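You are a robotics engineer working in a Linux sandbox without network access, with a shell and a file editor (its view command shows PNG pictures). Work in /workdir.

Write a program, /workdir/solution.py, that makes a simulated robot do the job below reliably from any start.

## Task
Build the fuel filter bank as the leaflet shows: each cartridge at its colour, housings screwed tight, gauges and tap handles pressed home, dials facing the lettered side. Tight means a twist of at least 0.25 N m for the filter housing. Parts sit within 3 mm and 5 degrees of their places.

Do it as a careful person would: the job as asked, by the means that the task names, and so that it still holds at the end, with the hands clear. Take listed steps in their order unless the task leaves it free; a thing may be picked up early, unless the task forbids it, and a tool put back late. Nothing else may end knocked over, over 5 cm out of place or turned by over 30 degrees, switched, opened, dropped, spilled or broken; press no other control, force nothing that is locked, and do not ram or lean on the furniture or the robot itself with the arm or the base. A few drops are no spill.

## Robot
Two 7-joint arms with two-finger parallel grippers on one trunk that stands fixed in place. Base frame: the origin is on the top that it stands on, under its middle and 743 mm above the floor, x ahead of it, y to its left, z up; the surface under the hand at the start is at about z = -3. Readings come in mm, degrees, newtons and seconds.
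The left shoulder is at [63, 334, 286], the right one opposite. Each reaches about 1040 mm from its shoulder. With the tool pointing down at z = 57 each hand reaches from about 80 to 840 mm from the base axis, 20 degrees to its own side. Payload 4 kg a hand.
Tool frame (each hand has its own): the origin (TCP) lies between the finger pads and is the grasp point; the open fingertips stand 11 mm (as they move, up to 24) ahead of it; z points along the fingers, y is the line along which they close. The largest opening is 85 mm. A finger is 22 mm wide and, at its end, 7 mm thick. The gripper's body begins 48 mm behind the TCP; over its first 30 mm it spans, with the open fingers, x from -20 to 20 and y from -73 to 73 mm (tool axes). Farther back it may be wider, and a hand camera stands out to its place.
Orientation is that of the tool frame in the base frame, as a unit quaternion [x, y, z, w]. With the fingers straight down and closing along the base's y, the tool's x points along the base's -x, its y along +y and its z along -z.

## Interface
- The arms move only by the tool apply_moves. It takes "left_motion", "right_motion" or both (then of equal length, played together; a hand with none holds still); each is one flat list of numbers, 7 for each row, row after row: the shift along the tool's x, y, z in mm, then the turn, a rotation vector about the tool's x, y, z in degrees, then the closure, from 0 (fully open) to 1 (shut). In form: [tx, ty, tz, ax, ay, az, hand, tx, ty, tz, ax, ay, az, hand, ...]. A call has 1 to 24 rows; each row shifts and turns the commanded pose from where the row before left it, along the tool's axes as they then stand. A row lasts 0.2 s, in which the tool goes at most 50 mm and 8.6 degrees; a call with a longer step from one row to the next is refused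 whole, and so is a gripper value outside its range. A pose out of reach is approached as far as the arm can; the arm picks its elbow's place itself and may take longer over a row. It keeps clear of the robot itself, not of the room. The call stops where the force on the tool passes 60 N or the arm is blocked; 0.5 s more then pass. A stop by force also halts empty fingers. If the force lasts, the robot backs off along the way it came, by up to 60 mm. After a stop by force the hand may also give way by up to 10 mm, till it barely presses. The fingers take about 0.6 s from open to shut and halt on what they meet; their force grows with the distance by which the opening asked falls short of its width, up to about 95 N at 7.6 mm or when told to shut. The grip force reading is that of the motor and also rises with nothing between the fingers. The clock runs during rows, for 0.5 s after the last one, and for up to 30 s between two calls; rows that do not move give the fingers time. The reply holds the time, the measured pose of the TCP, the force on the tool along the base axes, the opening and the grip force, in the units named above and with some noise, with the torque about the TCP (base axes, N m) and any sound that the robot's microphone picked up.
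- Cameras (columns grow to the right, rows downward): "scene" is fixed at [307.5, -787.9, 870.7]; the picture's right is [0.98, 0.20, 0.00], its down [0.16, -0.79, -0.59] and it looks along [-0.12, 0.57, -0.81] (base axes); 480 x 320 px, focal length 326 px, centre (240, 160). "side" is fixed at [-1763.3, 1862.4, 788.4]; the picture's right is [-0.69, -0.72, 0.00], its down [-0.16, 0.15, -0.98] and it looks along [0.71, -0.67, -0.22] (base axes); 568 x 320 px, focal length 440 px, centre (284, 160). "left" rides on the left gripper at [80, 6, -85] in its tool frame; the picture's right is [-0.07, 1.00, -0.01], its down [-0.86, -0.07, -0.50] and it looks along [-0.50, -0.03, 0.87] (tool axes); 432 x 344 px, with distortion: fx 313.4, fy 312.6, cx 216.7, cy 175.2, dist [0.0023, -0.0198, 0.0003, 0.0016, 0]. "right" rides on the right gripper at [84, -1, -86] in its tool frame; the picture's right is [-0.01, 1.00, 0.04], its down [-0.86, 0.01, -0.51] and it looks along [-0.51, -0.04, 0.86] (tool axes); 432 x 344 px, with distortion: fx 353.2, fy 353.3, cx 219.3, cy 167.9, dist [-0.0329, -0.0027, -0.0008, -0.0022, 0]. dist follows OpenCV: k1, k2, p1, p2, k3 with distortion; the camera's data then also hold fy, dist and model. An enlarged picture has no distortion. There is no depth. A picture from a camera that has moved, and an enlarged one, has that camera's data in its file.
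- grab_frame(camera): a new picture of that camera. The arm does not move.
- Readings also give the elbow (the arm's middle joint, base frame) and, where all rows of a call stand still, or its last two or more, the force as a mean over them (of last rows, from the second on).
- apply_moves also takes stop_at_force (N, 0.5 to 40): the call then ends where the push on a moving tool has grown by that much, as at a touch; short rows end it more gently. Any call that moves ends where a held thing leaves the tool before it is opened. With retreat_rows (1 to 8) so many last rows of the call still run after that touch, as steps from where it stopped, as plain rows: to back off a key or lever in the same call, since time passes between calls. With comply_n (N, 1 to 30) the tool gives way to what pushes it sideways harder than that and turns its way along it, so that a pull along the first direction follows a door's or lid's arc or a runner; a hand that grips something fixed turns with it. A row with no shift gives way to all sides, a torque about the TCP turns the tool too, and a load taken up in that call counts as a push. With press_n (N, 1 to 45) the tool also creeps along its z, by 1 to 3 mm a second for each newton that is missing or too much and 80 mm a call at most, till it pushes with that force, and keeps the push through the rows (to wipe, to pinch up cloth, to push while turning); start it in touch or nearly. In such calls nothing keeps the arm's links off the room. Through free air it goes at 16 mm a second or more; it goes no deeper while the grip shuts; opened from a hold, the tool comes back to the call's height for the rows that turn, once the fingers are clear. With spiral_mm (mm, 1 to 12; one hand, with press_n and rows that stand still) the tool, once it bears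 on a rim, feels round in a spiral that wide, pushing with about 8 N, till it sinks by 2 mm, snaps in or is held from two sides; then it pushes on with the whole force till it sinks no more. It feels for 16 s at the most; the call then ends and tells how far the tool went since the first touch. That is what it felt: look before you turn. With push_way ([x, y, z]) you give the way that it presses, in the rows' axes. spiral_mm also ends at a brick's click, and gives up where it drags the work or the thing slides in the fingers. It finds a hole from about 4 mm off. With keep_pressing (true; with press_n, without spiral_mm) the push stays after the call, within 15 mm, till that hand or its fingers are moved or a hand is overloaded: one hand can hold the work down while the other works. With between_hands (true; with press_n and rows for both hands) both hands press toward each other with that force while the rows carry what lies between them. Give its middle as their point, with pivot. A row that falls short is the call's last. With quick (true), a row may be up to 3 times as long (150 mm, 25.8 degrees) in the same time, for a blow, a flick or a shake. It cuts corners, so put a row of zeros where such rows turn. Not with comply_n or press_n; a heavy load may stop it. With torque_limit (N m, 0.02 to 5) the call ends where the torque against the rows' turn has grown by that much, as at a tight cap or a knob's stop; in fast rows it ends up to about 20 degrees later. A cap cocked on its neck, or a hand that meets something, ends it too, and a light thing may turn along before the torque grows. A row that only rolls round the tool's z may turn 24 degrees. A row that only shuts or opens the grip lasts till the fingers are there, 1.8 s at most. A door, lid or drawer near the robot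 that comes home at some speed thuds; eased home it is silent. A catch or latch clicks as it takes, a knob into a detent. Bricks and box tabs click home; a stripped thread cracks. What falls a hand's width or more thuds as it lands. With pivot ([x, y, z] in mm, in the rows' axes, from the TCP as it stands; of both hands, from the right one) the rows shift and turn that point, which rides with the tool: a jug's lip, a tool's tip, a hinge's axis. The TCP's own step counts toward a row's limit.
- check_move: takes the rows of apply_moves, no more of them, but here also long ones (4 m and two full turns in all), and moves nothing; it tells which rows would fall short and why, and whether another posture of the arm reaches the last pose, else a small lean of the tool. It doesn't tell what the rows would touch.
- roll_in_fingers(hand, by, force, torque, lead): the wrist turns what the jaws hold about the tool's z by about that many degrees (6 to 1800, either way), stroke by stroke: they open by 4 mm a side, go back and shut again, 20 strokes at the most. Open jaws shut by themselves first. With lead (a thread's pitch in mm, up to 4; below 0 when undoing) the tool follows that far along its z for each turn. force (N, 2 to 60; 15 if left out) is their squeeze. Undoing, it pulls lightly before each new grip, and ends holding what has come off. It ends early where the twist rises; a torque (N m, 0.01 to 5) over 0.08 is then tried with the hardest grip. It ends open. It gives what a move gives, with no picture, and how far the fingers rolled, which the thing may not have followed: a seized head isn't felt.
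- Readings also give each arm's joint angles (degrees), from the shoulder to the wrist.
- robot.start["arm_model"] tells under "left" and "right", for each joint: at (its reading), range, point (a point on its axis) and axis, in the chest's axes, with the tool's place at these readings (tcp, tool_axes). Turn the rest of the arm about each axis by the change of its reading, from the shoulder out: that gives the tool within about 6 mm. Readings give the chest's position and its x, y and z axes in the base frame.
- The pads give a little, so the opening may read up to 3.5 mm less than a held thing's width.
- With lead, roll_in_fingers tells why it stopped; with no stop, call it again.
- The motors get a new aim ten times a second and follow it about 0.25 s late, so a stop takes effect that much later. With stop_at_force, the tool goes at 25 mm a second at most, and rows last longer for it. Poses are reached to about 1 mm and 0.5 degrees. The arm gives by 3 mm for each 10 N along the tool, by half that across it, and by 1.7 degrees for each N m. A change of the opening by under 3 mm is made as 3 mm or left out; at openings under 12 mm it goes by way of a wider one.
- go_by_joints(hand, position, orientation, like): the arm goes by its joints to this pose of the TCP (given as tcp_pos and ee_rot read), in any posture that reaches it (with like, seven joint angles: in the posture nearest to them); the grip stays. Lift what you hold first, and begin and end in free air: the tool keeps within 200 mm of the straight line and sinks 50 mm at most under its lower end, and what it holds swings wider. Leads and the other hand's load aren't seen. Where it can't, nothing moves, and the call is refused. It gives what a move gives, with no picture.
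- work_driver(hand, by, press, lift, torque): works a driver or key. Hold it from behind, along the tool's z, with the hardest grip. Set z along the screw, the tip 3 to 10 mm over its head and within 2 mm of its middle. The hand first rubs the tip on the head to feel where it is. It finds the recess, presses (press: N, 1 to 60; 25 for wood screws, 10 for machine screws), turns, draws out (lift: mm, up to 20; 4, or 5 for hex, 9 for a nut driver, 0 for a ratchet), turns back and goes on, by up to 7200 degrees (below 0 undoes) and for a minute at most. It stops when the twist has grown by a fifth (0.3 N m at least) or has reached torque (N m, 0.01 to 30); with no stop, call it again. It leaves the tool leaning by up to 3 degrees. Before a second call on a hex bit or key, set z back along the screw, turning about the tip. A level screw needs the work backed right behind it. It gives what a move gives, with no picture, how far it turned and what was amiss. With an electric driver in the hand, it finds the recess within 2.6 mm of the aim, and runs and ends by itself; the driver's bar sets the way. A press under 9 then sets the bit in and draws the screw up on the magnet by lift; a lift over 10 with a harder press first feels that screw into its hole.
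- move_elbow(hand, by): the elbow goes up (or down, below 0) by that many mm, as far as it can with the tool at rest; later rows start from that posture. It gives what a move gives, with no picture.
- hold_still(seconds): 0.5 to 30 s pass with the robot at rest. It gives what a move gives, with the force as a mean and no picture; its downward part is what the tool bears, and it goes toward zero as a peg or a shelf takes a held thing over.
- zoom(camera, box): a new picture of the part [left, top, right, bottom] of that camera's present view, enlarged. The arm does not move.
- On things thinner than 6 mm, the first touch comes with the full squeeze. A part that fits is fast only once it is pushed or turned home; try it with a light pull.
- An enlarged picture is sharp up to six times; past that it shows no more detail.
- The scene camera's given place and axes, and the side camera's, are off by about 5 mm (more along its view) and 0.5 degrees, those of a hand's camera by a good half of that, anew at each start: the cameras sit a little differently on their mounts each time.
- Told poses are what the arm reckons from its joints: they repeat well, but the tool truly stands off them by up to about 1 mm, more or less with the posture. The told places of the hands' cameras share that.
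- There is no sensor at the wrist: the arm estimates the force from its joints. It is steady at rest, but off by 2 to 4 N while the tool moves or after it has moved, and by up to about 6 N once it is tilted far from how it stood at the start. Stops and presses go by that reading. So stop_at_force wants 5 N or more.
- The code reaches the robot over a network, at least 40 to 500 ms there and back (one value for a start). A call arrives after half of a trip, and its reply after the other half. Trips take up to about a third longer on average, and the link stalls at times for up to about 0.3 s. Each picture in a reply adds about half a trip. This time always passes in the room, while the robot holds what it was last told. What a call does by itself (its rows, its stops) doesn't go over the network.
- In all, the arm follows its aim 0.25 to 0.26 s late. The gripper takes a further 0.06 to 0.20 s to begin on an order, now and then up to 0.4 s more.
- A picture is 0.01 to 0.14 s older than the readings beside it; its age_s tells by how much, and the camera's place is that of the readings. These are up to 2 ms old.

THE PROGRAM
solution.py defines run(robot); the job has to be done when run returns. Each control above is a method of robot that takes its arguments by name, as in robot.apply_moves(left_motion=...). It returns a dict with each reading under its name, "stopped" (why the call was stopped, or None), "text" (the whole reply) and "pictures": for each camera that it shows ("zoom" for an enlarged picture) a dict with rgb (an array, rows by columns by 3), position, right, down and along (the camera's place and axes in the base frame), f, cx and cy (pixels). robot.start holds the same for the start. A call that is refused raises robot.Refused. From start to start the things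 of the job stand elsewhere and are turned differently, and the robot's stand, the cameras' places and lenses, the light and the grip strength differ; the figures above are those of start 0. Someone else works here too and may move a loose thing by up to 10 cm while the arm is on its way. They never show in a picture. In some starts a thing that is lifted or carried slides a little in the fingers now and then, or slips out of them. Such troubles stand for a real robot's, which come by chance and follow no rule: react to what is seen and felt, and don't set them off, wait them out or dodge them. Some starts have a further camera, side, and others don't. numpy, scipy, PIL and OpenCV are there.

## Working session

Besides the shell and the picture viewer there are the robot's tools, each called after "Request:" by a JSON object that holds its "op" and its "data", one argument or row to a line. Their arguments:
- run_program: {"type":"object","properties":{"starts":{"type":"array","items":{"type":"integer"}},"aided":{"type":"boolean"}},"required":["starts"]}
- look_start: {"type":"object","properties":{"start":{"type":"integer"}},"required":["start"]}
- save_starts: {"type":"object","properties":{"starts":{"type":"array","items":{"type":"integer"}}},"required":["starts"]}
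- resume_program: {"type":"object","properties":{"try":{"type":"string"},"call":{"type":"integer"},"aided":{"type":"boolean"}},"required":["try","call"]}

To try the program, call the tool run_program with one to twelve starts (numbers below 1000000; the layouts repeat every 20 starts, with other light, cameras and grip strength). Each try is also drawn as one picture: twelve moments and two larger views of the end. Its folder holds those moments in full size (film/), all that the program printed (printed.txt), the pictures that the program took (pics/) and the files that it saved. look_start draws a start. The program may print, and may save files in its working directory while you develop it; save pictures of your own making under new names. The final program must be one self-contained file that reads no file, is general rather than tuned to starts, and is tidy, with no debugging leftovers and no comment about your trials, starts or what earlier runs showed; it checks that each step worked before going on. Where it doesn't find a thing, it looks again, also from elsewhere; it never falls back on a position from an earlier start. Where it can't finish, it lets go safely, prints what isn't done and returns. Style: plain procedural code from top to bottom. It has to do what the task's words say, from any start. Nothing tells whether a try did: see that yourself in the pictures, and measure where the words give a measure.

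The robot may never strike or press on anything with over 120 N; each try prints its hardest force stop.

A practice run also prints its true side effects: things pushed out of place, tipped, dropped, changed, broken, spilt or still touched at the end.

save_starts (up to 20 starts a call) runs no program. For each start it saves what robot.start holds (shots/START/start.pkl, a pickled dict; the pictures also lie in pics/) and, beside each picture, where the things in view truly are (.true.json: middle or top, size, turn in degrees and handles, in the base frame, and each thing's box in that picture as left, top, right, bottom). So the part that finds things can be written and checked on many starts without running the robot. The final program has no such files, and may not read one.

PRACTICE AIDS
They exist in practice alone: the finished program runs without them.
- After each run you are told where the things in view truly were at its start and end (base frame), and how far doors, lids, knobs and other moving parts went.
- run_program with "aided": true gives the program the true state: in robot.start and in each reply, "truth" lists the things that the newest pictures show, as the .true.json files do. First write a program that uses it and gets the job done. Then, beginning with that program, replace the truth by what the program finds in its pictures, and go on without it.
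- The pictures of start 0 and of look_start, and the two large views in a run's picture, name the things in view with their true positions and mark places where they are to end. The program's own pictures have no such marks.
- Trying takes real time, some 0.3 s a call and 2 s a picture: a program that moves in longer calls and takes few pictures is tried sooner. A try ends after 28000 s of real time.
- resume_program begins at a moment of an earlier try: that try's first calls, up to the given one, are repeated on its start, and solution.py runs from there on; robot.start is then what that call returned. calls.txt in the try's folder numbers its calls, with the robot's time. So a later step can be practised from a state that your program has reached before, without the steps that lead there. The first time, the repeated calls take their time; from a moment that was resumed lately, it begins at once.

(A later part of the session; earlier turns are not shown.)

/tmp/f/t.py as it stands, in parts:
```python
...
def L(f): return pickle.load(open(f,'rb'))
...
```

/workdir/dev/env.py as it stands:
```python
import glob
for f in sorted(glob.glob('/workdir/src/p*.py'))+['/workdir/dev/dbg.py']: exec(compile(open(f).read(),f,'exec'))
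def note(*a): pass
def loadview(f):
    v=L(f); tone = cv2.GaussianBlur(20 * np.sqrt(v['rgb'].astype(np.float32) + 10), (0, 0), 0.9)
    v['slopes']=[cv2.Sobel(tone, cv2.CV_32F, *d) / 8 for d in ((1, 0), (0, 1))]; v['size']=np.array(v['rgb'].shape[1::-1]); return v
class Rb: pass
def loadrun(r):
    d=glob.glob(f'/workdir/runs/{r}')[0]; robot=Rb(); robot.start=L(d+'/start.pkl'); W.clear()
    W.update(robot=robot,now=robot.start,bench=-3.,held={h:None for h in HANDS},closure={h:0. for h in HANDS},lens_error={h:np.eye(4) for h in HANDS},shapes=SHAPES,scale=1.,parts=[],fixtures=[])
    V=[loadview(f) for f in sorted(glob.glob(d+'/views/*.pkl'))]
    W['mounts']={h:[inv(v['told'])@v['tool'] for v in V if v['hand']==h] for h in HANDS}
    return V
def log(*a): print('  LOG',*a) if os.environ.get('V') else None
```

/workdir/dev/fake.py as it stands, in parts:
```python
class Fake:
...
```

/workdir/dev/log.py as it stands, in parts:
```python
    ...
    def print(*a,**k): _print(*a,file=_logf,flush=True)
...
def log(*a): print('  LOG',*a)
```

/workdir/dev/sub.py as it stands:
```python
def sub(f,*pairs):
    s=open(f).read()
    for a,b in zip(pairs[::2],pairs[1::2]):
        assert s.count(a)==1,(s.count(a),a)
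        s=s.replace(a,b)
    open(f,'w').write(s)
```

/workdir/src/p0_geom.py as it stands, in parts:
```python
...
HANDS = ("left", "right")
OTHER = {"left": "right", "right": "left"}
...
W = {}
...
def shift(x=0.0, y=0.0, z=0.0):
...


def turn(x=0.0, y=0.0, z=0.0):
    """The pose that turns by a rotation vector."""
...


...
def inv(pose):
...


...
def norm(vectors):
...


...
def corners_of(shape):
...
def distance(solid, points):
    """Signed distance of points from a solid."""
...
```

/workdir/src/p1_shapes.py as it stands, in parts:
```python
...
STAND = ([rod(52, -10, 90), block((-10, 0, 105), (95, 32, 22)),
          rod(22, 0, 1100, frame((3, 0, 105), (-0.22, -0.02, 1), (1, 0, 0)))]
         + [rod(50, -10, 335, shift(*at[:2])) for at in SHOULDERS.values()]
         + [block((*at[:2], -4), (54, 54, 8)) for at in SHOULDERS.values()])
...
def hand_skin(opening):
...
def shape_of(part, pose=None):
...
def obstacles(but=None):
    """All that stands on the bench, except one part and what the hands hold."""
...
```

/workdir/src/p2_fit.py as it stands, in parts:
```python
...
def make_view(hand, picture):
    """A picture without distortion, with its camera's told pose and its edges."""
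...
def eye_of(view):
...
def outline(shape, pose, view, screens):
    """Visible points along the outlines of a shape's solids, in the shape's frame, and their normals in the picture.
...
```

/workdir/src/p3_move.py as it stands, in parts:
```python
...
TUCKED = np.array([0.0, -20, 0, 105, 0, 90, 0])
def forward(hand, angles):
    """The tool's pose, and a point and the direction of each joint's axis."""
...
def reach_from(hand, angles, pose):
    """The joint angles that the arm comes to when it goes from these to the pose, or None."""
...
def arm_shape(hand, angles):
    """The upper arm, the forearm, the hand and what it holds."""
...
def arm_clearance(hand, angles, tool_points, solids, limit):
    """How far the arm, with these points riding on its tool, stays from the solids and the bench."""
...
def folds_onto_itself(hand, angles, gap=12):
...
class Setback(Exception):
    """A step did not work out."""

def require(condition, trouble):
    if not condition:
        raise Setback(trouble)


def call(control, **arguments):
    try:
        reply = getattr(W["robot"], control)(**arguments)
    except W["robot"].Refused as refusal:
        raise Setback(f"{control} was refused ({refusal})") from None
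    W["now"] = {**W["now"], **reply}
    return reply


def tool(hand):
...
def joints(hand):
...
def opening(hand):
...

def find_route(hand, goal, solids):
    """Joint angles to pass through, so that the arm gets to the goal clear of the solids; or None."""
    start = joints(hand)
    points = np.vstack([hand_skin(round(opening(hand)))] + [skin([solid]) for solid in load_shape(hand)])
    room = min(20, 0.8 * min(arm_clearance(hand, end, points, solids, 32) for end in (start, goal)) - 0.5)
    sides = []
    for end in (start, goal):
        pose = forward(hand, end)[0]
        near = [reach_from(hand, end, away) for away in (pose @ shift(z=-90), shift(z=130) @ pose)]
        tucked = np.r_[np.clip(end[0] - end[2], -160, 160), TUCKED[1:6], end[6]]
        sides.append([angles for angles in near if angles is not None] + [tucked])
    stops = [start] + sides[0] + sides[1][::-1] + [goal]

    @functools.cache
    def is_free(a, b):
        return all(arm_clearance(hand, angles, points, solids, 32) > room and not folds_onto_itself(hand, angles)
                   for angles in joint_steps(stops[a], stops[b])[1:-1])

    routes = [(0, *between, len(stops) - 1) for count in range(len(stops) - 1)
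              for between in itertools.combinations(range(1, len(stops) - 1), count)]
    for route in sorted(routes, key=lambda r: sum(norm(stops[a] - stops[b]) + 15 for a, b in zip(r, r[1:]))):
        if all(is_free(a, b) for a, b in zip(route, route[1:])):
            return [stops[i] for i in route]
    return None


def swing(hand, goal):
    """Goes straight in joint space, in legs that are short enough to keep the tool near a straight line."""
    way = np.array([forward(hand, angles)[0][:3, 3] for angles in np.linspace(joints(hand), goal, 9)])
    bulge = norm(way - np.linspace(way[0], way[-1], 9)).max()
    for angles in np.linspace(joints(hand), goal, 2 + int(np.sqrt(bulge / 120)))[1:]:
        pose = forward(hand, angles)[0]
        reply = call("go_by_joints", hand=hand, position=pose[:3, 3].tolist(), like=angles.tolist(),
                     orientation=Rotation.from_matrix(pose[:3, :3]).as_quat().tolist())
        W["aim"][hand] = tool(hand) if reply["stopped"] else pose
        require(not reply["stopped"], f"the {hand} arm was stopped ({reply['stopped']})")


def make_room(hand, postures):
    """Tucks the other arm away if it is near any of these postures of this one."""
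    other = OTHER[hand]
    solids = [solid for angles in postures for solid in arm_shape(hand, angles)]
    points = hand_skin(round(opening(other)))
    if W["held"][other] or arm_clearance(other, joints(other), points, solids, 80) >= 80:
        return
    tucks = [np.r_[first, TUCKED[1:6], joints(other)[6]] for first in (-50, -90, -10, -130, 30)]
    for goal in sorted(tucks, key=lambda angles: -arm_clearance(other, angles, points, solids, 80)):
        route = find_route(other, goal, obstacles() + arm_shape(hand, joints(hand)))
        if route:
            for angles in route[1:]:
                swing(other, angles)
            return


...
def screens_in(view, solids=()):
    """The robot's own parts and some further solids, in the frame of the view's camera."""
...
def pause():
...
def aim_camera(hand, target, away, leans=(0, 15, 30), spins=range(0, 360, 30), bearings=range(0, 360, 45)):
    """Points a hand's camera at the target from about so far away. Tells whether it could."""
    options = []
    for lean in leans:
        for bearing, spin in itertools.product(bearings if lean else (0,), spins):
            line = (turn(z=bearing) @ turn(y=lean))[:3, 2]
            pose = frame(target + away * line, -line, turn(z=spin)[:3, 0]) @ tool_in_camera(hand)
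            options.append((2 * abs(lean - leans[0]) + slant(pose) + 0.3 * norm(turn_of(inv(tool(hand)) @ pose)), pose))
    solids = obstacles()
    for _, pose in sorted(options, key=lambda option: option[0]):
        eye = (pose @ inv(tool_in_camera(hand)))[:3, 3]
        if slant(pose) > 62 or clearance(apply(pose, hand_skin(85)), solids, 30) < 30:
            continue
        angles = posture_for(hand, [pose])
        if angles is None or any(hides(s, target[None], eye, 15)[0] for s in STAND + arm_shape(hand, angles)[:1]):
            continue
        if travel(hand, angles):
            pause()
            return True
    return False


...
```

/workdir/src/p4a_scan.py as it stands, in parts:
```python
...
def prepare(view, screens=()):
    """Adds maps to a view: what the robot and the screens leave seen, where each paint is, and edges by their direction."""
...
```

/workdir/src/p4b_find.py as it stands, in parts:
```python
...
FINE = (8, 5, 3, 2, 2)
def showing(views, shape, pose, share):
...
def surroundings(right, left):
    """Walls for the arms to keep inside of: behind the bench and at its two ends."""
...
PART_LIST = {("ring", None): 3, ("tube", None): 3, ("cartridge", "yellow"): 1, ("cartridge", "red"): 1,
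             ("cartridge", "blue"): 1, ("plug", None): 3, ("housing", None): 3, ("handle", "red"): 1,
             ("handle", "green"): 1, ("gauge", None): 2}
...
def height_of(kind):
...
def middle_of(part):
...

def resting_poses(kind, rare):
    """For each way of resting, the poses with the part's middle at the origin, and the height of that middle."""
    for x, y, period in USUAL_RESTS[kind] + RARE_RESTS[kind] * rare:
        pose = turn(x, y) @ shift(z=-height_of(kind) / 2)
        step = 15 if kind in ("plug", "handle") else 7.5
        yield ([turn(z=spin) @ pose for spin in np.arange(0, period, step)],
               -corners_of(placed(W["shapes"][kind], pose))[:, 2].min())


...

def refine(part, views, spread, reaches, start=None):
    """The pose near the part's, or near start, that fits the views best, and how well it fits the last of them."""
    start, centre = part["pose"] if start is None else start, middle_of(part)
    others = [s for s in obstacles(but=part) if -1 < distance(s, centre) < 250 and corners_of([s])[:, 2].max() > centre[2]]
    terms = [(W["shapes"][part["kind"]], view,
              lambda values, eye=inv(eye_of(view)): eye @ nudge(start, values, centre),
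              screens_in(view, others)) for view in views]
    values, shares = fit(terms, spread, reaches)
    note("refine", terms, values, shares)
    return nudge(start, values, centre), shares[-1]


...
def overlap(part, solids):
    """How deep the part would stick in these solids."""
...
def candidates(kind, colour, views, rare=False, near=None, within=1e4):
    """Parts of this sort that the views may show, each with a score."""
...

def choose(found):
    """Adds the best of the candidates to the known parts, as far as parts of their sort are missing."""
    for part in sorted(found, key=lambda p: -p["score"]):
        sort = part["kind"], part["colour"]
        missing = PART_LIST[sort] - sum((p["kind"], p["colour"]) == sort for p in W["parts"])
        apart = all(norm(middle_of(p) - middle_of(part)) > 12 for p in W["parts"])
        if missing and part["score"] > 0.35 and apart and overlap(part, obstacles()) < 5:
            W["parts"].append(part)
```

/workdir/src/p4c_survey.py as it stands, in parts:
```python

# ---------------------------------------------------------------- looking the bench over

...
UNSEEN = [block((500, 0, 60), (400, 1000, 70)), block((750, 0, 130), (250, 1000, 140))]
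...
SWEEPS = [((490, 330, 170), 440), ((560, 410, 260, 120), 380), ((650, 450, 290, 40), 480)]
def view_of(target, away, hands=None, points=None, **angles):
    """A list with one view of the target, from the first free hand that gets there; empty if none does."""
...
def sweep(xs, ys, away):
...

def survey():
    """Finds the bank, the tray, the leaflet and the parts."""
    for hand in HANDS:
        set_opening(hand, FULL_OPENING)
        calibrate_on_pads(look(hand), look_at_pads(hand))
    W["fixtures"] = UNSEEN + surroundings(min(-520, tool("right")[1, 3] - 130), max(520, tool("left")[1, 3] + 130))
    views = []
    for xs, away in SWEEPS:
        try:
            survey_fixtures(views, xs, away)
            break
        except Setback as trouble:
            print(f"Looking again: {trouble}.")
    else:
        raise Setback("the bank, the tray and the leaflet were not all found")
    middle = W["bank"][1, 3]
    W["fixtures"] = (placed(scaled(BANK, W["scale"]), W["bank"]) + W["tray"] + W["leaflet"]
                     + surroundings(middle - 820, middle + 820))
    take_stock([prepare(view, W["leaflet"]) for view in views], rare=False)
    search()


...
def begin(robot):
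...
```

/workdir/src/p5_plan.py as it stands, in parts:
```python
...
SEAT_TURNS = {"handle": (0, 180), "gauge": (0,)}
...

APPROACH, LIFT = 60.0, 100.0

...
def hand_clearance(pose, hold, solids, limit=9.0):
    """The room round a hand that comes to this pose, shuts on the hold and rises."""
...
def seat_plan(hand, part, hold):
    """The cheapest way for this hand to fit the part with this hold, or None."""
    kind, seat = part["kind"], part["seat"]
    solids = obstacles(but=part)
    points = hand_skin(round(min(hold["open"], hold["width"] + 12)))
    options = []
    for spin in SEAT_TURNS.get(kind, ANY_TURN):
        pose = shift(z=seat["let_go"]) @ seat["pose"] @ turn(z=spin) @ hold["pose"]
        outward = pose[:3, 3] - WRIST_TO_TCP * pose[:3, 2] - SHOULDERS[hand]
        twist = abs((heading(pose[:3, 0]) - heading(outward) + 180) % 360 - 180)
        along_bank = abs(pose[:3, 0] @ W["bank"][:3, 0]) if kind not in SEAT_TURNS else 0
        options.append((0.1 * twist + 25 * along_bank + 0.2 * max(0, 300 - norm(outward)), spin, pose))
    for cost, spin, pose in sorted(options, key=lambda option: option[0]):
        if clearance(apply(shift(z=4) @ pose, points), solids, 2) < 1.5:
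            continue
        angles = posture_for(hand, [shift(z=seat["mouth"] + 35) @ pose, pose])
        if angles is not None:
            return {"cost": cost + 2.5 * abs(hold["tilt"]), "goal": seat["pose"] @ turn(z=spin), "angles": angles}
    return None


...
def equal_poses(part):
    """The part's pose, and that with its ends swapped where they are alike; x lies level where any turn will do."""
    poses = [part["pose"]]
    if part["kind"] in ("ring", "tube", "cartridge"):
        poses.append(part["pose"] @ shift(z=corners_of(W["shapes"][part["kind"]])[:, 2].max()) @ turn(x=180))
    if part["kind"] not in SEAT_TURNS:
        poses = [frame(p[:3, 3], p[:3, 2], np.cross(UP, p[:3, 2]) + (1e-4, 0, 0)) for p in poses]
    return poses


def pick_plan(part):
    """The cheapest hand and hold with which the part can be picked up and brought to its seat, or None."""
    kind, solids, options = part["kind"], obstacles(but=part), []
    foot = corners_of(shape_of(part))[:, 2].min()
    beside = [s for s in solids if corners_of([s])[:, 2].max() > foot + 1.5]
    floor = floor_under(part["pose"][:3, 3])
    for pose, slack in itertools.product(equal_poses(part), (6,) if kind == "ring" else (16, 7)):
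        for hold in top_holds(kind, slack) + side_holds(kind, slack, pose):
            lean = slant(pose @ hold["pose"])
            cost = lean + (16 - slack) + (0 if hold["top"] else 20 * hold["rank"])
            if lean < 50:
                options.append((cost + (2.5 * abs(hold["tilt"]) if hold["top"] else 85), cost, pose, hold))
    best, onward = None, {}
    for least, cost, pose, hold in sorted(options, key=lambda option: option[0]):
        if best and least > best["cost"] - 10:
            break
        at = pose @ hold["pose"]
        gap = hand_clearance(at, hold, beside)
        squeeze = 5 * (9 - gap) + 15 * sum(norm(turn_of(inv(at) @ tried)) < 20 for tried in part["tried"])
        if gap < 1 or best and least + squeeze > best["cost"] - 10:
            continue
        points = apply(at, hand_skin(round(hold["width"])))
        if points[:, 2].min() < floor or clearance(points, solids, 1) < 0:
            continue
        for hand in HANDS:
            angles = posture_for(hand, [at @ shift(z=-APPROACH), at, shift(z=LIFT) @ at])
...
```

```bash
cd /workdir && for s in 22 23; do grep -v -E "go_by|hold_" runs/014_start$s/log.txt | sed 's/array//g' | awk '/FIT refine/ && !z {next} /PARTS/{z=1} {print}' | cut -c1-250; done; grep go_by runs/014_start23/log.txt | cut -c1-80; ls -la --time-style=full-iso runs/014_start22 | head -20
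```

```text
   #1 t1.2 apply l  p[459.9, -3.0, 370.5] F[0.1, 0.1, 0.0] M[-0.02, 0.01, 0.0] w85.2 g0.0  
  LOG pads [ 4.38 -0.35 -2.2   0.02 -0.01  0.13] [0.91 0.98] [0.46 0.37 0.37 0.4  0.52 0.52 0.97 0.97 0.66]
   #5 t2.4 apply r  p[454.1, -503.2, 303.1] F[0.0, 0.0, 0.0] M[0.0, 0.01, 0.0] w85.2 g0.0  
  LOG pads [-3.17  4.96  2.84 -0.05 -0.03  0.05] [0.88 0.92] [0.35 0.92 0.92 0.43 0.5  0.5  0.39 0.39 0.37]
  LOG bank [0.57 0.57 0.57 0.57 0.42 0.57] [([ 293., -208.]), ([ 293., -208.]), ([ 293., -208.]), ([ 293., -209.]), ([ 293., -209.]), ([ 293., -208.])]
  LOG bank scale 1.154997433912432 [ 292.85 -207.9    29.94] -84.03629951467627
  FIT calibrate [ 0.49  0.7   0.83 -0.02  0.    0.31 -0.    4.33 -0.34 -2.14  0.24 -0.07  0.15 -3.14  4.49  2.8  -0.22 -0.16  0.11] [0.8  0.92 0.87 0.94 0.83 0.79 0.82 0.83 0.97 0.91 0.97 0.94 0.91 0.98 0.92 0.98 0.88 0.9  0.88 0.93]
  LOG tray [0.64 0.64 0.64 0.63 0.63 0.47] [([ 426., -578.]), ([ 426., -578.]), ([ 428., -578.]), ([ 427., -578.]), ([ 428., -578.]), ([ 433., -581.])]
  LOG tray scale 1.1512212960551396 [ 425.99 -578.29    2.38] -76.97136961834053
  LOG leaflet [0.31 0.38 0.3  0.23 0.57 0.44] [([ 549., -135.]), ([ 622., -293.]), ([ 626., -320.]), ([ 544., -110.]), ([ 541., -115.]), ([ 630., -373.])]
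  LOG leaflet scale 1.0027828350432737 [ 541.12 -115.42   -7.74] -81.07586762376256
  LOG labels [(np.float64(1.0), ('yellow', 'blue', 'red')), (np.float64(1.5894736842105264), ('yellow', 'red', 'blue'))]
CHECKPOINT survey call 92
PARTS 19 []
ZOOM housing 0.51 [396.21 132.37  48.69] 95
  FIT refine [ 0.45  0.79  1.63 -0.06  0.01 -0.95] [0.87]
ZOOM housing 0.54 [232.25 311.78  19.8 ] 98
  FIT refine [-0.09 -0.55 -0.53  0.02  0.19 -0.35] [0.78]
ZOOM plug 0.55 [ 348.7  -398.48   12.44] 101
  FIT refine [ 0.08 -0.17 -0.67 -0.35  0.89  0.12] [0.91]
ZOOM housing 0.7 [403.77  15.74  19.8 ] 104
  FIT refine [-0.19 -0.07 -0.48  0.03  0.31  0.24] [0.83]
   #1 t0.9 apply l  p[452.2, 82.5, 320.8] F[0.2, -0.2, -0.3] M[0.02, 0.02, 0.03] w85.0 g0.1  
  LOG pads [-1.57 -1.9   3.84  0.01 -0.06 -0.13] [0.97 0.99] [0.99 0.99 0.56 0.99 0.99 0.52 0.51 0.51 0.41]
   #5 t4.1 apply r  p[359.0, -286.5, 354.1] F[0.0, 0.0, 0.0] M[-0.01, 0.01, 0.0] w85.0 g0.1  
  LOG pads [-2.33  3.38  2.26 -0.05 -0.02  0.03] [0.88 0.97] [0.56 0.95 0.95 0.55 0.58 0.95 0.39 0.47 0.51]
   #9 t9.7 go_by l  p[210.6, 203.9, 400.6] F[2.0, -0.1, -0.2] M[0.14, 0.05, 0.04
   #10 t14.8 go_by l  p[186.9, 478.9, 399.9] F[2.5, 0.8, -0.8] M[0.0, 0.24, 0.09
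   #11 t23.1 go_by l  p[203.1, 195.3, 400.2] F[3.0, 1.1, -0.5] M[-0.17, 0.39, 0.
   #12 t27.0 go_by l  p[487.5, -218.7, 326.2] F[1.2, 1.0, 0.4] M[-0.21, 0.11, 0.
   #15 t33.2 go_by l  p[480.7, 145.0, 421.3] F[1.1, 1.0, -1.2] M[-0.19, 0.06, 0.
   #16 t35.8 go_by l  p[252.9, 362.9, 400.6] F[1.4, 0.4, -0.5] M[0.07, 0.07, -0.
   #17 t39.6 go_by l  p[253.6, 362.4, 400.5] F[1.2, 1.1, -0.1] M[0.0, 0.1, -0.1]
   #18 t41.8 go_by l  p[253.6, 362.4, 400.5] F[2.0, 0.8, 0.5] M[0.03, 0.14, -0.0
   #19 t43.8 go_by l  p[253.6, 362.4, 400.5] F[2.0, -0.1, 0.1] M[0.17, 0.17, 0.0
   #20 t51.2 go_by l  p[109.3, 139.8, 400.2] F[1.9, 1.1, 0.2] M[-0.1, 0.28, -0.0
   REFUSED go_by_joints go_by_joints was refused (it found no way there; nothing
Looking again: go_by_joints was refused (it found no way there; nothing moved).
   #21 t57.7 go_by l  p[253.0, 362.5, 400.3] F[1.7, 0.4, 0.2] M[-0.08, -0.05, -0
   #22 t77.1 go_by l  p[478.4, 158.9, 404.7] F[1.5, 2.1, 0.4] M[-0.42, 0.22, 0.0
   REFUSED go_by_joints go_by_joints was refused (it found no way there; nothing
Looking again: go_by_joints was refused (it found no way there; nothing moved).
   #23 t81.9 go_by l  p[252.8, 362.5, 400.7] F[2.1, 0.5, -0.2] M[0.03, 0.25, 0.2
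   #24 t86.8 go_by l  p[524.8, 199.1, 435.7] F[1.0, 0.6, -1.2] M[-0.06, 0.14, 0.
   REFUSED go_by_joints go_by_joints was refused (it found no way there; nothing
Looking again: go_by_joints was refused (it found no way there; nothing moved).
total 3792
drwxr-xr-x  6 agent agent    4096 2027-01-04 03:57:15.539278908 +0000 .
drwxr-xr-x 21 agent agent    4096 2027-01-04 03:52:27.275266750 +0000 ..
-rw-r--r--  1 agent agent    2172 1970-01-01 00:00:00.000000000 +0000 calls.txt
-rw-r--r--  1 agent agent  124728 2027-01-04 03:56:27.559276885 +0000 ck_survey.pkl
drwxr-xr-x  2 agent agent    4096 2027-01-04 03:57:15.527278908 +0000 film
-rw-r--r--  1 agent agent 1697285 1970-01-01 00:00:00.000000000 +0000 film.png
drwxr-xr-x  2 agent agent   12288 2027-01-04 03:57:07.247278559 +0000 fits
-rw-r--r--  1 agent agent   26823 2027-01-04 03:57:07.239278558 +0000 log.txt
drwxr-xr-x  2 agent agent    4096 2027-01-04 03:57:07.176292226 +0000 pics
-rw-r--r--  1 agent agent       0 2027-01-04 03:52:19.526663393 +0000 printed.txt
-rw-r--r--  1 agent agent   79646 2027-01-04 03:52:19.222495085 +0000 solution.py
-rw-r--r--  1 agent agent 1902960 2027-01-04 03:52:19.896963228 +0000 start.pkl
drwxr-xr-x  2 agent agent    4096 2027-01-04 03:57:07.191278556 +0000 views
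```

```bash
cd /workdir && cat > /tmp/s5.py <<'E'
exec(open('dev/env.py').read())
robot=Rb(); robot.start=L('runs/014_start23/start.pkl'); begin(robot)
for h in HANDS: W['mounts'][h].append(inv(make_view(h,robot.start['pictures'][h])['told'])@tool(h)); print(h,joints(h),robot.start['arm_model'][h]['range'])
W["fixtures"] = UNSEEN + surroundings(min(-520, tool("right")[1, 3] - 130), max(520, tool("left")[1, 3] + 130))
h='right'
print(forward(h,joints(h))[1])
pts=hand_skin(85)
for s in obstacles()+arm_shape('left',joints('left')): print(round(arm_clearance(h,joints(h),pts,[s],200)),end=' ')
print(folds_onto_itself(h,joints(h)))
for n in range(20):
    st=L(f'shots/{n}/start.pkl'); print(n,np.round(st['left_joint angles']),np.round(st['right_joint angles']),np.round(st['left_tcp_pos']),np.round(st['right_tcp_pos']))
E
python3 /tmp/s5.py; cat runs/014_start23/calls.txt | head -30; ls -la --time-style=full-iso runs/014_start22/views | awk '{print $7,$9}' | cut -c1-8,19- | tr '\n' ' '
```

```text
left [ 18.6  22.8 -20.8  76.9   8.   81.7 140.9] [[-175.0, 175.0], [-126.0, 126.0], [-175.0, 175.0], [2.0, 145.0], [-175.0, 175.0], [-117.0, 117.0], [-175.0, 175.0]]
right [112.8 -31.1  67.6 100.6  28.4  92.  132.7] [[-175.0, 175.0], [-126.0, 126.0], [-175.0, 175.0], [2.0, 145.0], [-175.0, 175.0], [-117.0, 117.0], [-175.0, 175.0]]
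[[  60.   -330.1   157.5 ]
 [  65.   -328.    285.8 ]
 [ 112.95 -425.77  466.  ]
 [ 150.9  -522.25  649.1 ]
 [ 287.67 -365.21  659.69]
 [ 359.25 -287.19  663.53]
 [ 358.91 -286.61  496.03]]
200 200 200 200 42 200 200 200 150 200 -52 200 200 200 200 200 200 200 200 200 200 200 200 200 200 200 200 200 200 200 False
0 [ 36.  30.  -8.  55.   4.  95. 137.] [  11.   23.   49.   85.  -17.   80. -142.] [460.  -5. 371.] [ 472. -493.  310.]
1 [ 43.  34.   1.  49.  -0.  98. 137.] [  -7.    2.   20.   94.   -1.   84. -153.] [458. -42. 369.] [ 358. -473.  364.]
2 [ 40.  30.  -2.  54.   1.  96. 139.] [ -59.   24.   19.   81.   -8.   77. -102.] [460. -13. 371.] [ 212. -780.  286.]
3 [ 33.  23.  -2.  66.   1.  91. 145.] [120. -30.  73.  96.  29.  93. 132.] [457.  57. 366.] [ 377. -264.  365.]
4 [-28.  34. -68.  86.  32.  81. 138.] [-18.  26. -49.  82.  20.  80. 149.] [490. 236. 283.] [ 493. -228.  306.]
5 [ 36.  30.  -8.  55.   4.  95. 138.] [  36.   27.   72.   90.  -26.   82. -142.] [460.  -4. 371.] [ 475. -410.  305.]
6 [  -0.   23.   36.   77.  -13.   85. -145.] [ 47.  22.   0.  78.   0.  80. 133.] [486. 513. 332.] [376.  10. 314.]
7 [ 17.  35. -24.  57.  14.  90. 143.] [  34.   25.   70.   90.  -24.   82. -142.] [539.  70. 323.] [ 465. -420.  307.]
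8 [ -6.  17. -39.  89.  11.  78. 146.] [-27.  34. -67.  86.  32.  80. 138.] [427. 170. 317.] [ 491. -234.  279.]
9 [ 24.  24. -17.  67.   7.  90. 141.] [-36.  30. -73.  82.  28.  88. 145.] [455.  64. 366.] [ 471. -271.  340.]
10 [109. -35.  73.  92.  34.  98. 145.] [ 12.  25. -29.  84.  12.  75. 138.] [400. 368. 370.] [451. -90. 278.]
11 [ 43.  34.  -1.  48.   1.  98. 136.] [ -65.    5.    8.   95.   -1.   80. -107.] [458. -44. 370.] [ 166. -663.  341.]
12 [ 27.  41. -18.  50.  12.  90. 140.] [  36.   27.   69.   82.  -25.   88. -148.] [544.   1. 297.] [ 497. -382.  334.]
13 [ 30.  13. -13.  82.   3.  86. 137.] [-34.  31. -70.  85.  29.  84. 143.] [370.  70. 362.] [ 476. -262.  314.]
14 [ 37.  45.  -2.  42.   1.  94. 142.] [   6.   16.   46.   83.  -11.   86. -141.] [540. -48. 292.] [ 428. -516.  355.]
15 [ 26.  38. -14.  54.   9.  88. 143.] [   3.   20.   39.   89.  -13.   75. -142.] [543.  26. 298.] [ 455. -509.  289.]
16 [ 30.  26. -11.  62.   5.  92. 140.] [-40.  29. -75.  83.  28.  89. 146.] [459.  34. 366.] [ 462. -287.  345.]
17 [ 32.  28. -11.  61.   5.  92. 138.] [  51.   24.   88.  101.  -24.   79. -138.] [460.  18. 361.] [ 411. -403.  296.]
18 [ 48.  38.   3.  45.  -2.  97. 135.] [ -12.   12.   27.   85.   -6.   84. -140.] [452. -83. 348.] [ 394. -550.  352.]
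19 [-69.  24.  31.  78. -13.  81. -80.] [ 47.  38.   1.  59.  -1.  83. 134.] [ 70. 806. 309.] [452.  85. 271.]
1 0.9 s apply_moves
2 1.4 s grab_frame
3 2.1 s zoom
4 2.7 s zoom
5 4.1 s apply_moves
6 4.5 s grab_frame
7 5.3 s zoom
8 5.9 s zoom
9 9.7 s go_by_joints
10 14.8 s go_by_joints
11 23.1 s go_by_joints
12 27.0 s go_by_joints
13 28.5 s hold_still
14 28.9 s grab_frame
15 33.2 s go_by_joints
16 35.8 s go_by_joints
17 39.6 s go_by_joints
18 41.8 s go_by_joints
19 43.8 s go_by_joints
20 51.2 s go_by_joints
21 57.7 s go_by_joints
22 77.1 s go_by_joints
23 81.9 s go_by_joints
24 86.8 s go_by_joints
  03:57:07 . 03:57:15 .. 03:52:21 0002.pkl 03:52:21 0003.pkl 03:52:21 0004.pkl 03:52:22 0006.pkl 03:52:23 0007.pkl 03:52:23 0008.pkl 03:52:32 0013.pkl 03:52:34 0016.pkl 03:52:39 0019.pkl 03:52:44 0023.pkl 03:52:47 0026.pkl 03:52:50 0029.pkl 03:52:54 0032.pkl 03:52:57 0035.pkl 03:53:00 0038.pkl 03:53:18 0041.pkl 03:53:21 0044.pkl 03:53:24 0047.pkl 03:53:27 0050.pkl 03:53:30 0053.pkl 03:53:32 0056.pkl 03:53:35 0059.pkl 03:53:38 0062.pkl 03:53:40 0065.pkl 03:53:45 0069.pkl 03:53:45 0070.pkl 03:53:45 0071.pkl 03:53:52 0074.pkl 03:53:53 0075.pkl 03:53:53 0076.pkl 03:54:09 0082.pkl 03:54:09 0083.pkl 03:54:10 0084.pkl 03:54:19 0087.pkl 03:54:20 0088.pkl 03:54:20 0089.pkl 03:55:20 0092.pkl 03:56:49 0095.pkl 03:56:52 0098.pkl 03:57:03 0101.pkl 03:57:07 0104.pkl 
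```

```bash
cd /workdir && cat > /tmp/s6.py <<'E'
exec(open('dev/env.py').read()); exec(open('dev/fake.py').read())
robot=Fake(3); robot.start=L('runs/014_start23/start.pkl'); robot.r={k:v for k,v in robot.start.items() if k!='pictures'}; begin(robot)
for h in HANDS: W['mounts'][h].append(inv(make_view(h,robot.start['pictures'][h])['told'])@tool(h))
W["fixtures"] = UNSEEN + surroundings(min(-520, tool("right")[1, 3] - 130), max(520, tool("left")[1, 3] + 130))
g=robot.go_by_joints
def go(hand,position,orientation,like):
    Q=np.linspace(joints(hand),like,21); P=np.array([forward(hand,q)[0][:3,3] for q in Q])
    print(hand,np.round(position),np.round(like),'bulge',round(norm(P-np.linspace(P[0],P[-1],21)).max()),'sink',round(min(P[0,2],P[-1,2])-P[:,2].min()),'stand',round(min(arm_clearance(hand,q,hand_skin(85),STAND[:3],200) for q in Q)),'other',round(min(arm_clearance(hand,q,hand_skin(85),arm_shape(OTHER[hand],joints(OTHER[hand])),200) for q in Q)))
    return g(hand,position,orientation,like)
robot.go_by_joints=go
sweep((490,330,170),(-260,),440)
E
python3 /tmp/s6.py
```

```text
left [211. 204. 400.] [ 39. -20.   0. 105.   0.  90. 141.] bulge 26 sink 0 stand 200 other 200
left [187. 479. 400.] [-50. -20.   0. 105.   0.  90. 141.] bulge 57 sink 0 stand 177 other 200
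left [203. 195. 400.] [ 43. -20.   0. 105.   0.  90.  53.] bulge 61 sink 0 stand 177 other 200
left [ 488. -221.  323.] [ 43.  45.  -0.  41. -21.  79.  53.] bulge 61 sink 0 stand 200 other 28
left [482. 145. 421.] [ 16.  13.  -0.  73. -11.  85.  53.] bulge 40 sink 0 stand 200 other 38
left [253. 363. 400.] [-10. -20.   0. 105.   0.  90.  53.] bulge 36 sink 0 stand 200 other 200
left [253. 363. 400.] [-10. -20.   0. 105.   0.  90.  53.] bulge 0 sink 0 stand 200 other 200
left [253. 363. 400.] [-10. -20.   0. 105.   0.  90.  53.] bulge 0 sink 0 stand 200 other 200
left [253. 363. 400.] [-10. -20.   0. 105.   0.  90.  53.] bulge 0 sink 0 stand 200 other 200
left [450. 192. 371.] [21.  0. -0. 98.  4. 63.  7.] bulge 33 sink 0 stand 200 other 200
left [ 439. -147.  312.] [ 53.  20.  -1.  91.   8.  36. -39.] bulge 38 sink 0 stand 200 other 24
left [450. 192. 371.] [ 21.   0.  -0.  98.   4.  63. -39.] bulge 38 sink 0 stand 200 other 24
left [254. 363. 400.] [-10. -20.   0. 105.   0.  90. -39.] bulge 33 sink 0 stand 200 other 200
left [254. 363. 400.] [-10. -20.   0. 105.   0.  90. -39.] bulge 0 sink 0 stand 200 other 200
left [229. 231. 400.] [ 30. -20.   0. 105.   0.  90. -39.] bulge 12 sink 0 stand 200 other 200
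left [ 315. -191.  387.] [ 71.  14.   3.  85.  11.  49. -68.] bulge 73 sink 0 stand 200 other 9
left [ 346. -230.  312.] [ 69.  23.   3.  86.  11.  38. -68.] bulge 2 sink 0 stand 200 other 0
```

View /workdir/start0/pics/000_side.png

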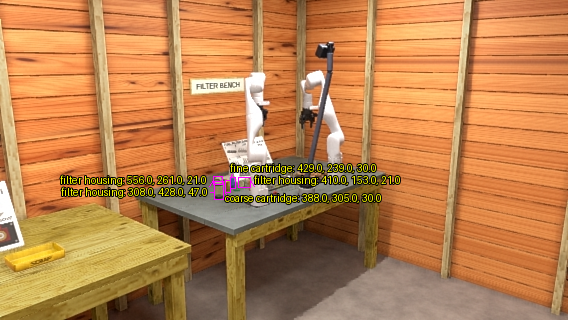

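```bash
cd /workdir && cat > /tmp/e.py <<'E'
exec(open('dev/sub.py').read())
f='src/p3_move.py'
sub(f,'''def require(condition''','''class Refusal(Setback):
    """The robot would not do a call."""


def require(condition''','raise Setback(f"{control} was refused ({refusal})") from None','raise Refusal(str(refusal)) from None',
'''def find_route(hand, goal, solids):
    """Joint angles to pass through, so that the arm gets to the goal clear of the solids; or None."""
    start = joints(hand)
''','''def find_route(hand, goal, least_stops=0):
    """Joint angles to pass through, so that the arm gets to the goal clear of everything; or None."""
    start, solids = joints(hand), obstacles() + arm_shape(OTHER[hand], joints(OTHER[hand]))
''',
'''    room = min(20, 0.8 * min(arm_clearance(hand, end, points, solids, 32) for end in (start, goal)) - 0.5)
''','''    gaps = [arm_clearance(hand, end, points, solids, 32) for end in (start, goal)]
    if gaps[1] < 1:
        return None
    room = min(gaps) - 0.2 * abs(min(gaps)) - 0.5
''','for count in range(len(stops) - 1)','for count in range(least_stops, len(stops) - 1)',
'return [stops[i] for i in route]','return [stops[i] for i in route[1:]]',
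'''    bulge = norm(way - np.linspace(way[0], way[-1], 9)).max()
''','''    bulge = max(norm(way - np.linspace(way[0], way[-1], 9)).max(), 4 * (way[[0, -1], 2].min() - way[:, 2].min()))
''')
s=open(f).read()
a=s.index('def make_room('); b=s.index('# ---------------------------------------------------------------- looking')
s=s[:a]+'''def follow(hand, route):
    """Takes the arm along a route. Tells whether there was one and the robot agreed to it."""
    try:
        for angles in route or ():
            swing(hand, angles)
    except Refusal:
        return False
    return bool(route)


def make_room(hand, postures, wanted):
    """Tucks the other arm away if it is nearer than wanted to any of these postures of this one."""
    other = OTHER[hand]
    solids = [solid for angles in postures for solid in arm_shape(hand, angles)]

    def gap(angles):
        return arm_clearance(other, angles, hand_skin(round(opening(other))), solids, wanted)

    if not W["held"][other] and gap(joints(other)) < wanted:
        tucks = [np.r_[first, TUCKED[1:6], joints(other)[6]] for first in (-50, -90, -10, -130, 30)]
        for goal in sorted(tucks, key=gap, reverse=True):
            if gap(goal) < gap(joints(other)) + 5 or follow(other, find_route(other, goal)):
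                return


def travel(hand, goal, then=()):
    """Takes the arm to these joint angles, with room for the straight moves that follow. Tells whether it could."""
    ahead = [goal] + [angles for pose in then if (angles := reach_from(hand, goal, pose)) is not None]
    for wanted, least_stops in ((80, 0), (160, 0), (160, 3)):
        make_room(hand, ahead + list(np.linspace(joints(hand), goal, 6)[1:-1]), wanted)
        if follow(hand, find_route(hand, goal, least_stops)):
            return True
    return False


'''+s[b:]
s=s.replace('''        if travel(hand, angles):
            pause()
            return True
    return False
''','''        if not travel(hand, angles):
            break
        pause()
        return True
    return False
''')
open(f,'w').write(s)

f='src/p4c_survey.py'; s=open(f).read()
s=s[:s.index('    take_stock([prepare(view')]+'''    take_stock(views, rare=False)
    search()
'''
s=s.replace('''    W["fixtures"] = UNSEEN + surroundings(min(-520, tool("right")[1, 3] - 130), max(520, tool("left")[1, 3] + 130))
''','''    arms = corners_of([solid for hand in HANDS for solid in arm_shape(hand, joints(hand))])[:, 1]
    W["fixtures"] = UNSEEN + surroundings(min(-520, arms.min() - 45), max(520, arms.max() + 45))
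''')
s=s.replace('''def survey():''','''def confirm(part, views):
    """Corrects a loose part's pose by close views. Tells whether the last of them shows the part."""
    starts = [part["pose"]]
    lying = abs(part["pose"][2, 2]) < 0.995
    if part["kind"] == "housing" and lying:
        starts.append(swapped(part))
    level, spin = (3, 4) if lying else (0.7, 4) if part["kind"] in SEAT_TURNS else (0.3, 0.01)
    results = []
    for pose in starts:
        for view in views:
            reach = int(np.clip(4 * view["f"] / norm(eye_of(view)[:3, 3] - middle_of(part)), 8, 20))
            pose, share = refine(part, [view], (3, 3, 0.7, level, level, spin), (reach, 12) + FINE, pose)
        results.append((share, pose))
    share, pose = max(results, key=lambda result: result[0])
    log("confirm", part["kind"], np.round(middle_of(part)), [round(r[0], 2) for r in results])
    if share > 0.5:
        part["pose"] = pose
    return share > 0.5


def inspect(part):
    """Takes a close look at a part, from a second side if need be. Tells whether it is there."""
    for bearings in ((90, 135, 45, 180), (270, 225, 315, 0)):
        views = view_of(middle_of(part), 320, points=corners_of(shape_of(part)), leans=(22, 12), bearings=bearings)
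        if views and confirm(part, views):
            return True
    return False


def forget(part):
    W["parts"] = [other for other in W["parts"] if other is not part]


def vanished(views):
    """The loose parts that are not where they were, though these views would show them."""
    gone = []
    for part in W["parts"]:
        if part["done"] or any(part is held for held in W["held"].values()):
            continue
        shape, shares = W["shapes"][part["kind"]], []
        for view in showing(views, shape, part["pose"], 0.9):
            pose = inv(eye_of(view)) @ part["pose"]
            free, whole = (len(outline(shape, pose, view, s)[0]) for s in (screens_in(view, beside(part)), []))
            if free > 0.75 * whole:
                shares.append(refine(part, [view], (1.5, 1.5, 0.3, 0.3, 0.3, 2), (5, 3, 2))[1])
        if shares:
            log("still", part["kind"], np.round(middle_of(part)), np.round(shares, 2))
        if max(shares, default=1) < 0.45:
            gone.append(part)
    return gone


def missing_sorts():
    return [sort for sort, count in PART_LIST.items() if sum(sort_of(part) == sort for part in W["parts"]) < count]


def take_stock(views, rare, near=None, within=1e4):
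    """Brings the list of parts up to date by these views. What is not plain in them is looked at closely."""
    views = [prepare(view, W["leaflet"]) for view in views]
    for part in vanished(views):
        forget(part)
    found = [part for sort in missing_sorts() for part in candidates(*sort, views, rare, near, within)]
    doubts = 0
    for part in sorted(found, key=lambda candidate: -candidate["score"]):
        apart = all(norm(middle_of(other) - middle_of(part)) > 12 for other in W["parts"])
        if sort_of(part) not in missing_sorts() or not apart or overlap(part, obstacles()) > 5:
            continue
        log("candidate", sort_of(part), np.round(middle_of(part)), round(part["score"], 2))
        if part["score"] > 0.66 or part["score"] > 0.3 and doubts < 4 and inspect(part):
            W["parts"].append(part)
        else:
            doubts += 1


def search(near=None):
    """Looks for the parts that are missing: round the spot where one got lost, then all over the bench."""
    if near is not None:
        spot, views = np.r_[near[:2], W["bench"]], []
        for spin in (90, 270):
            views += view_of(spot, 360, spins=range(spin - 60, spin + 61, 30))
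        take_stock(views, True, spot, 260)
    for xs, away in SWEEPS[1:] + SWEEPS[:1]:
        if missing_sorts():
            take_stock(sweep(xs, W["bank"][1, 3] + np.linspace(-560, 560, 6), away), rare=True)


def survey():''')
open(f,'w').write(s)

f='src/p4b_find.py'; s=open(f).read()
s=s[:s.index('\n\ndef choose(found)')]
open(f,'w').write(s)
sub(f,'''    others = [s for s in obstacles(but=part) if -1 < distance(s, centre) < 250 and corners_of([s])[:, 2].max() > centre[2]]
''','''    others = beside(part)
''','''def refine(part,''','''def beside(part):
    """The solids that may hide some of a part."""
    centre = middle_of(part)
    return [solid for solid in obstacles(but=part)
            if distance(solid, centre) < 250 and corners_of([solid])[:, 2].max() > centre[2]]


def refine(part,''','''def resting_poses(''','''def sort_of(thing):
    return thing["kind"], thing["colour"]


def swapped(part):
    """The part's pose with its ends swapped."""
    return part["pose"] @ shift(z=height_of(part["kind"])) @ turn(x=180)


def resting_poses(''')
sub('src/p5_plan.py','''poses.append(part["pose"] @ shift(z=corners_of(W["shapes"][part["kind"]])[:, 2].max()) @ turn(x=180))''','poses.append(swapped(part))',
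'beside = [s for s in solids','above = [s for s in solids','hand_clearance(at, hold, beside)','hand_clearance(at, hold, above)',
'seat["mouth"] + 35','seat["mouths"][0] + WAITING','APPROACH, LIFT = 60.0, 100.0','APPROACH, LIFT, WAITING = 60.0, 100.0, 35.0')
E
python3 /tmp/e.py; grep -n '"start"\|\-1 < distance' src/*.py
```

```text
grep: warning: stray \ before -
```

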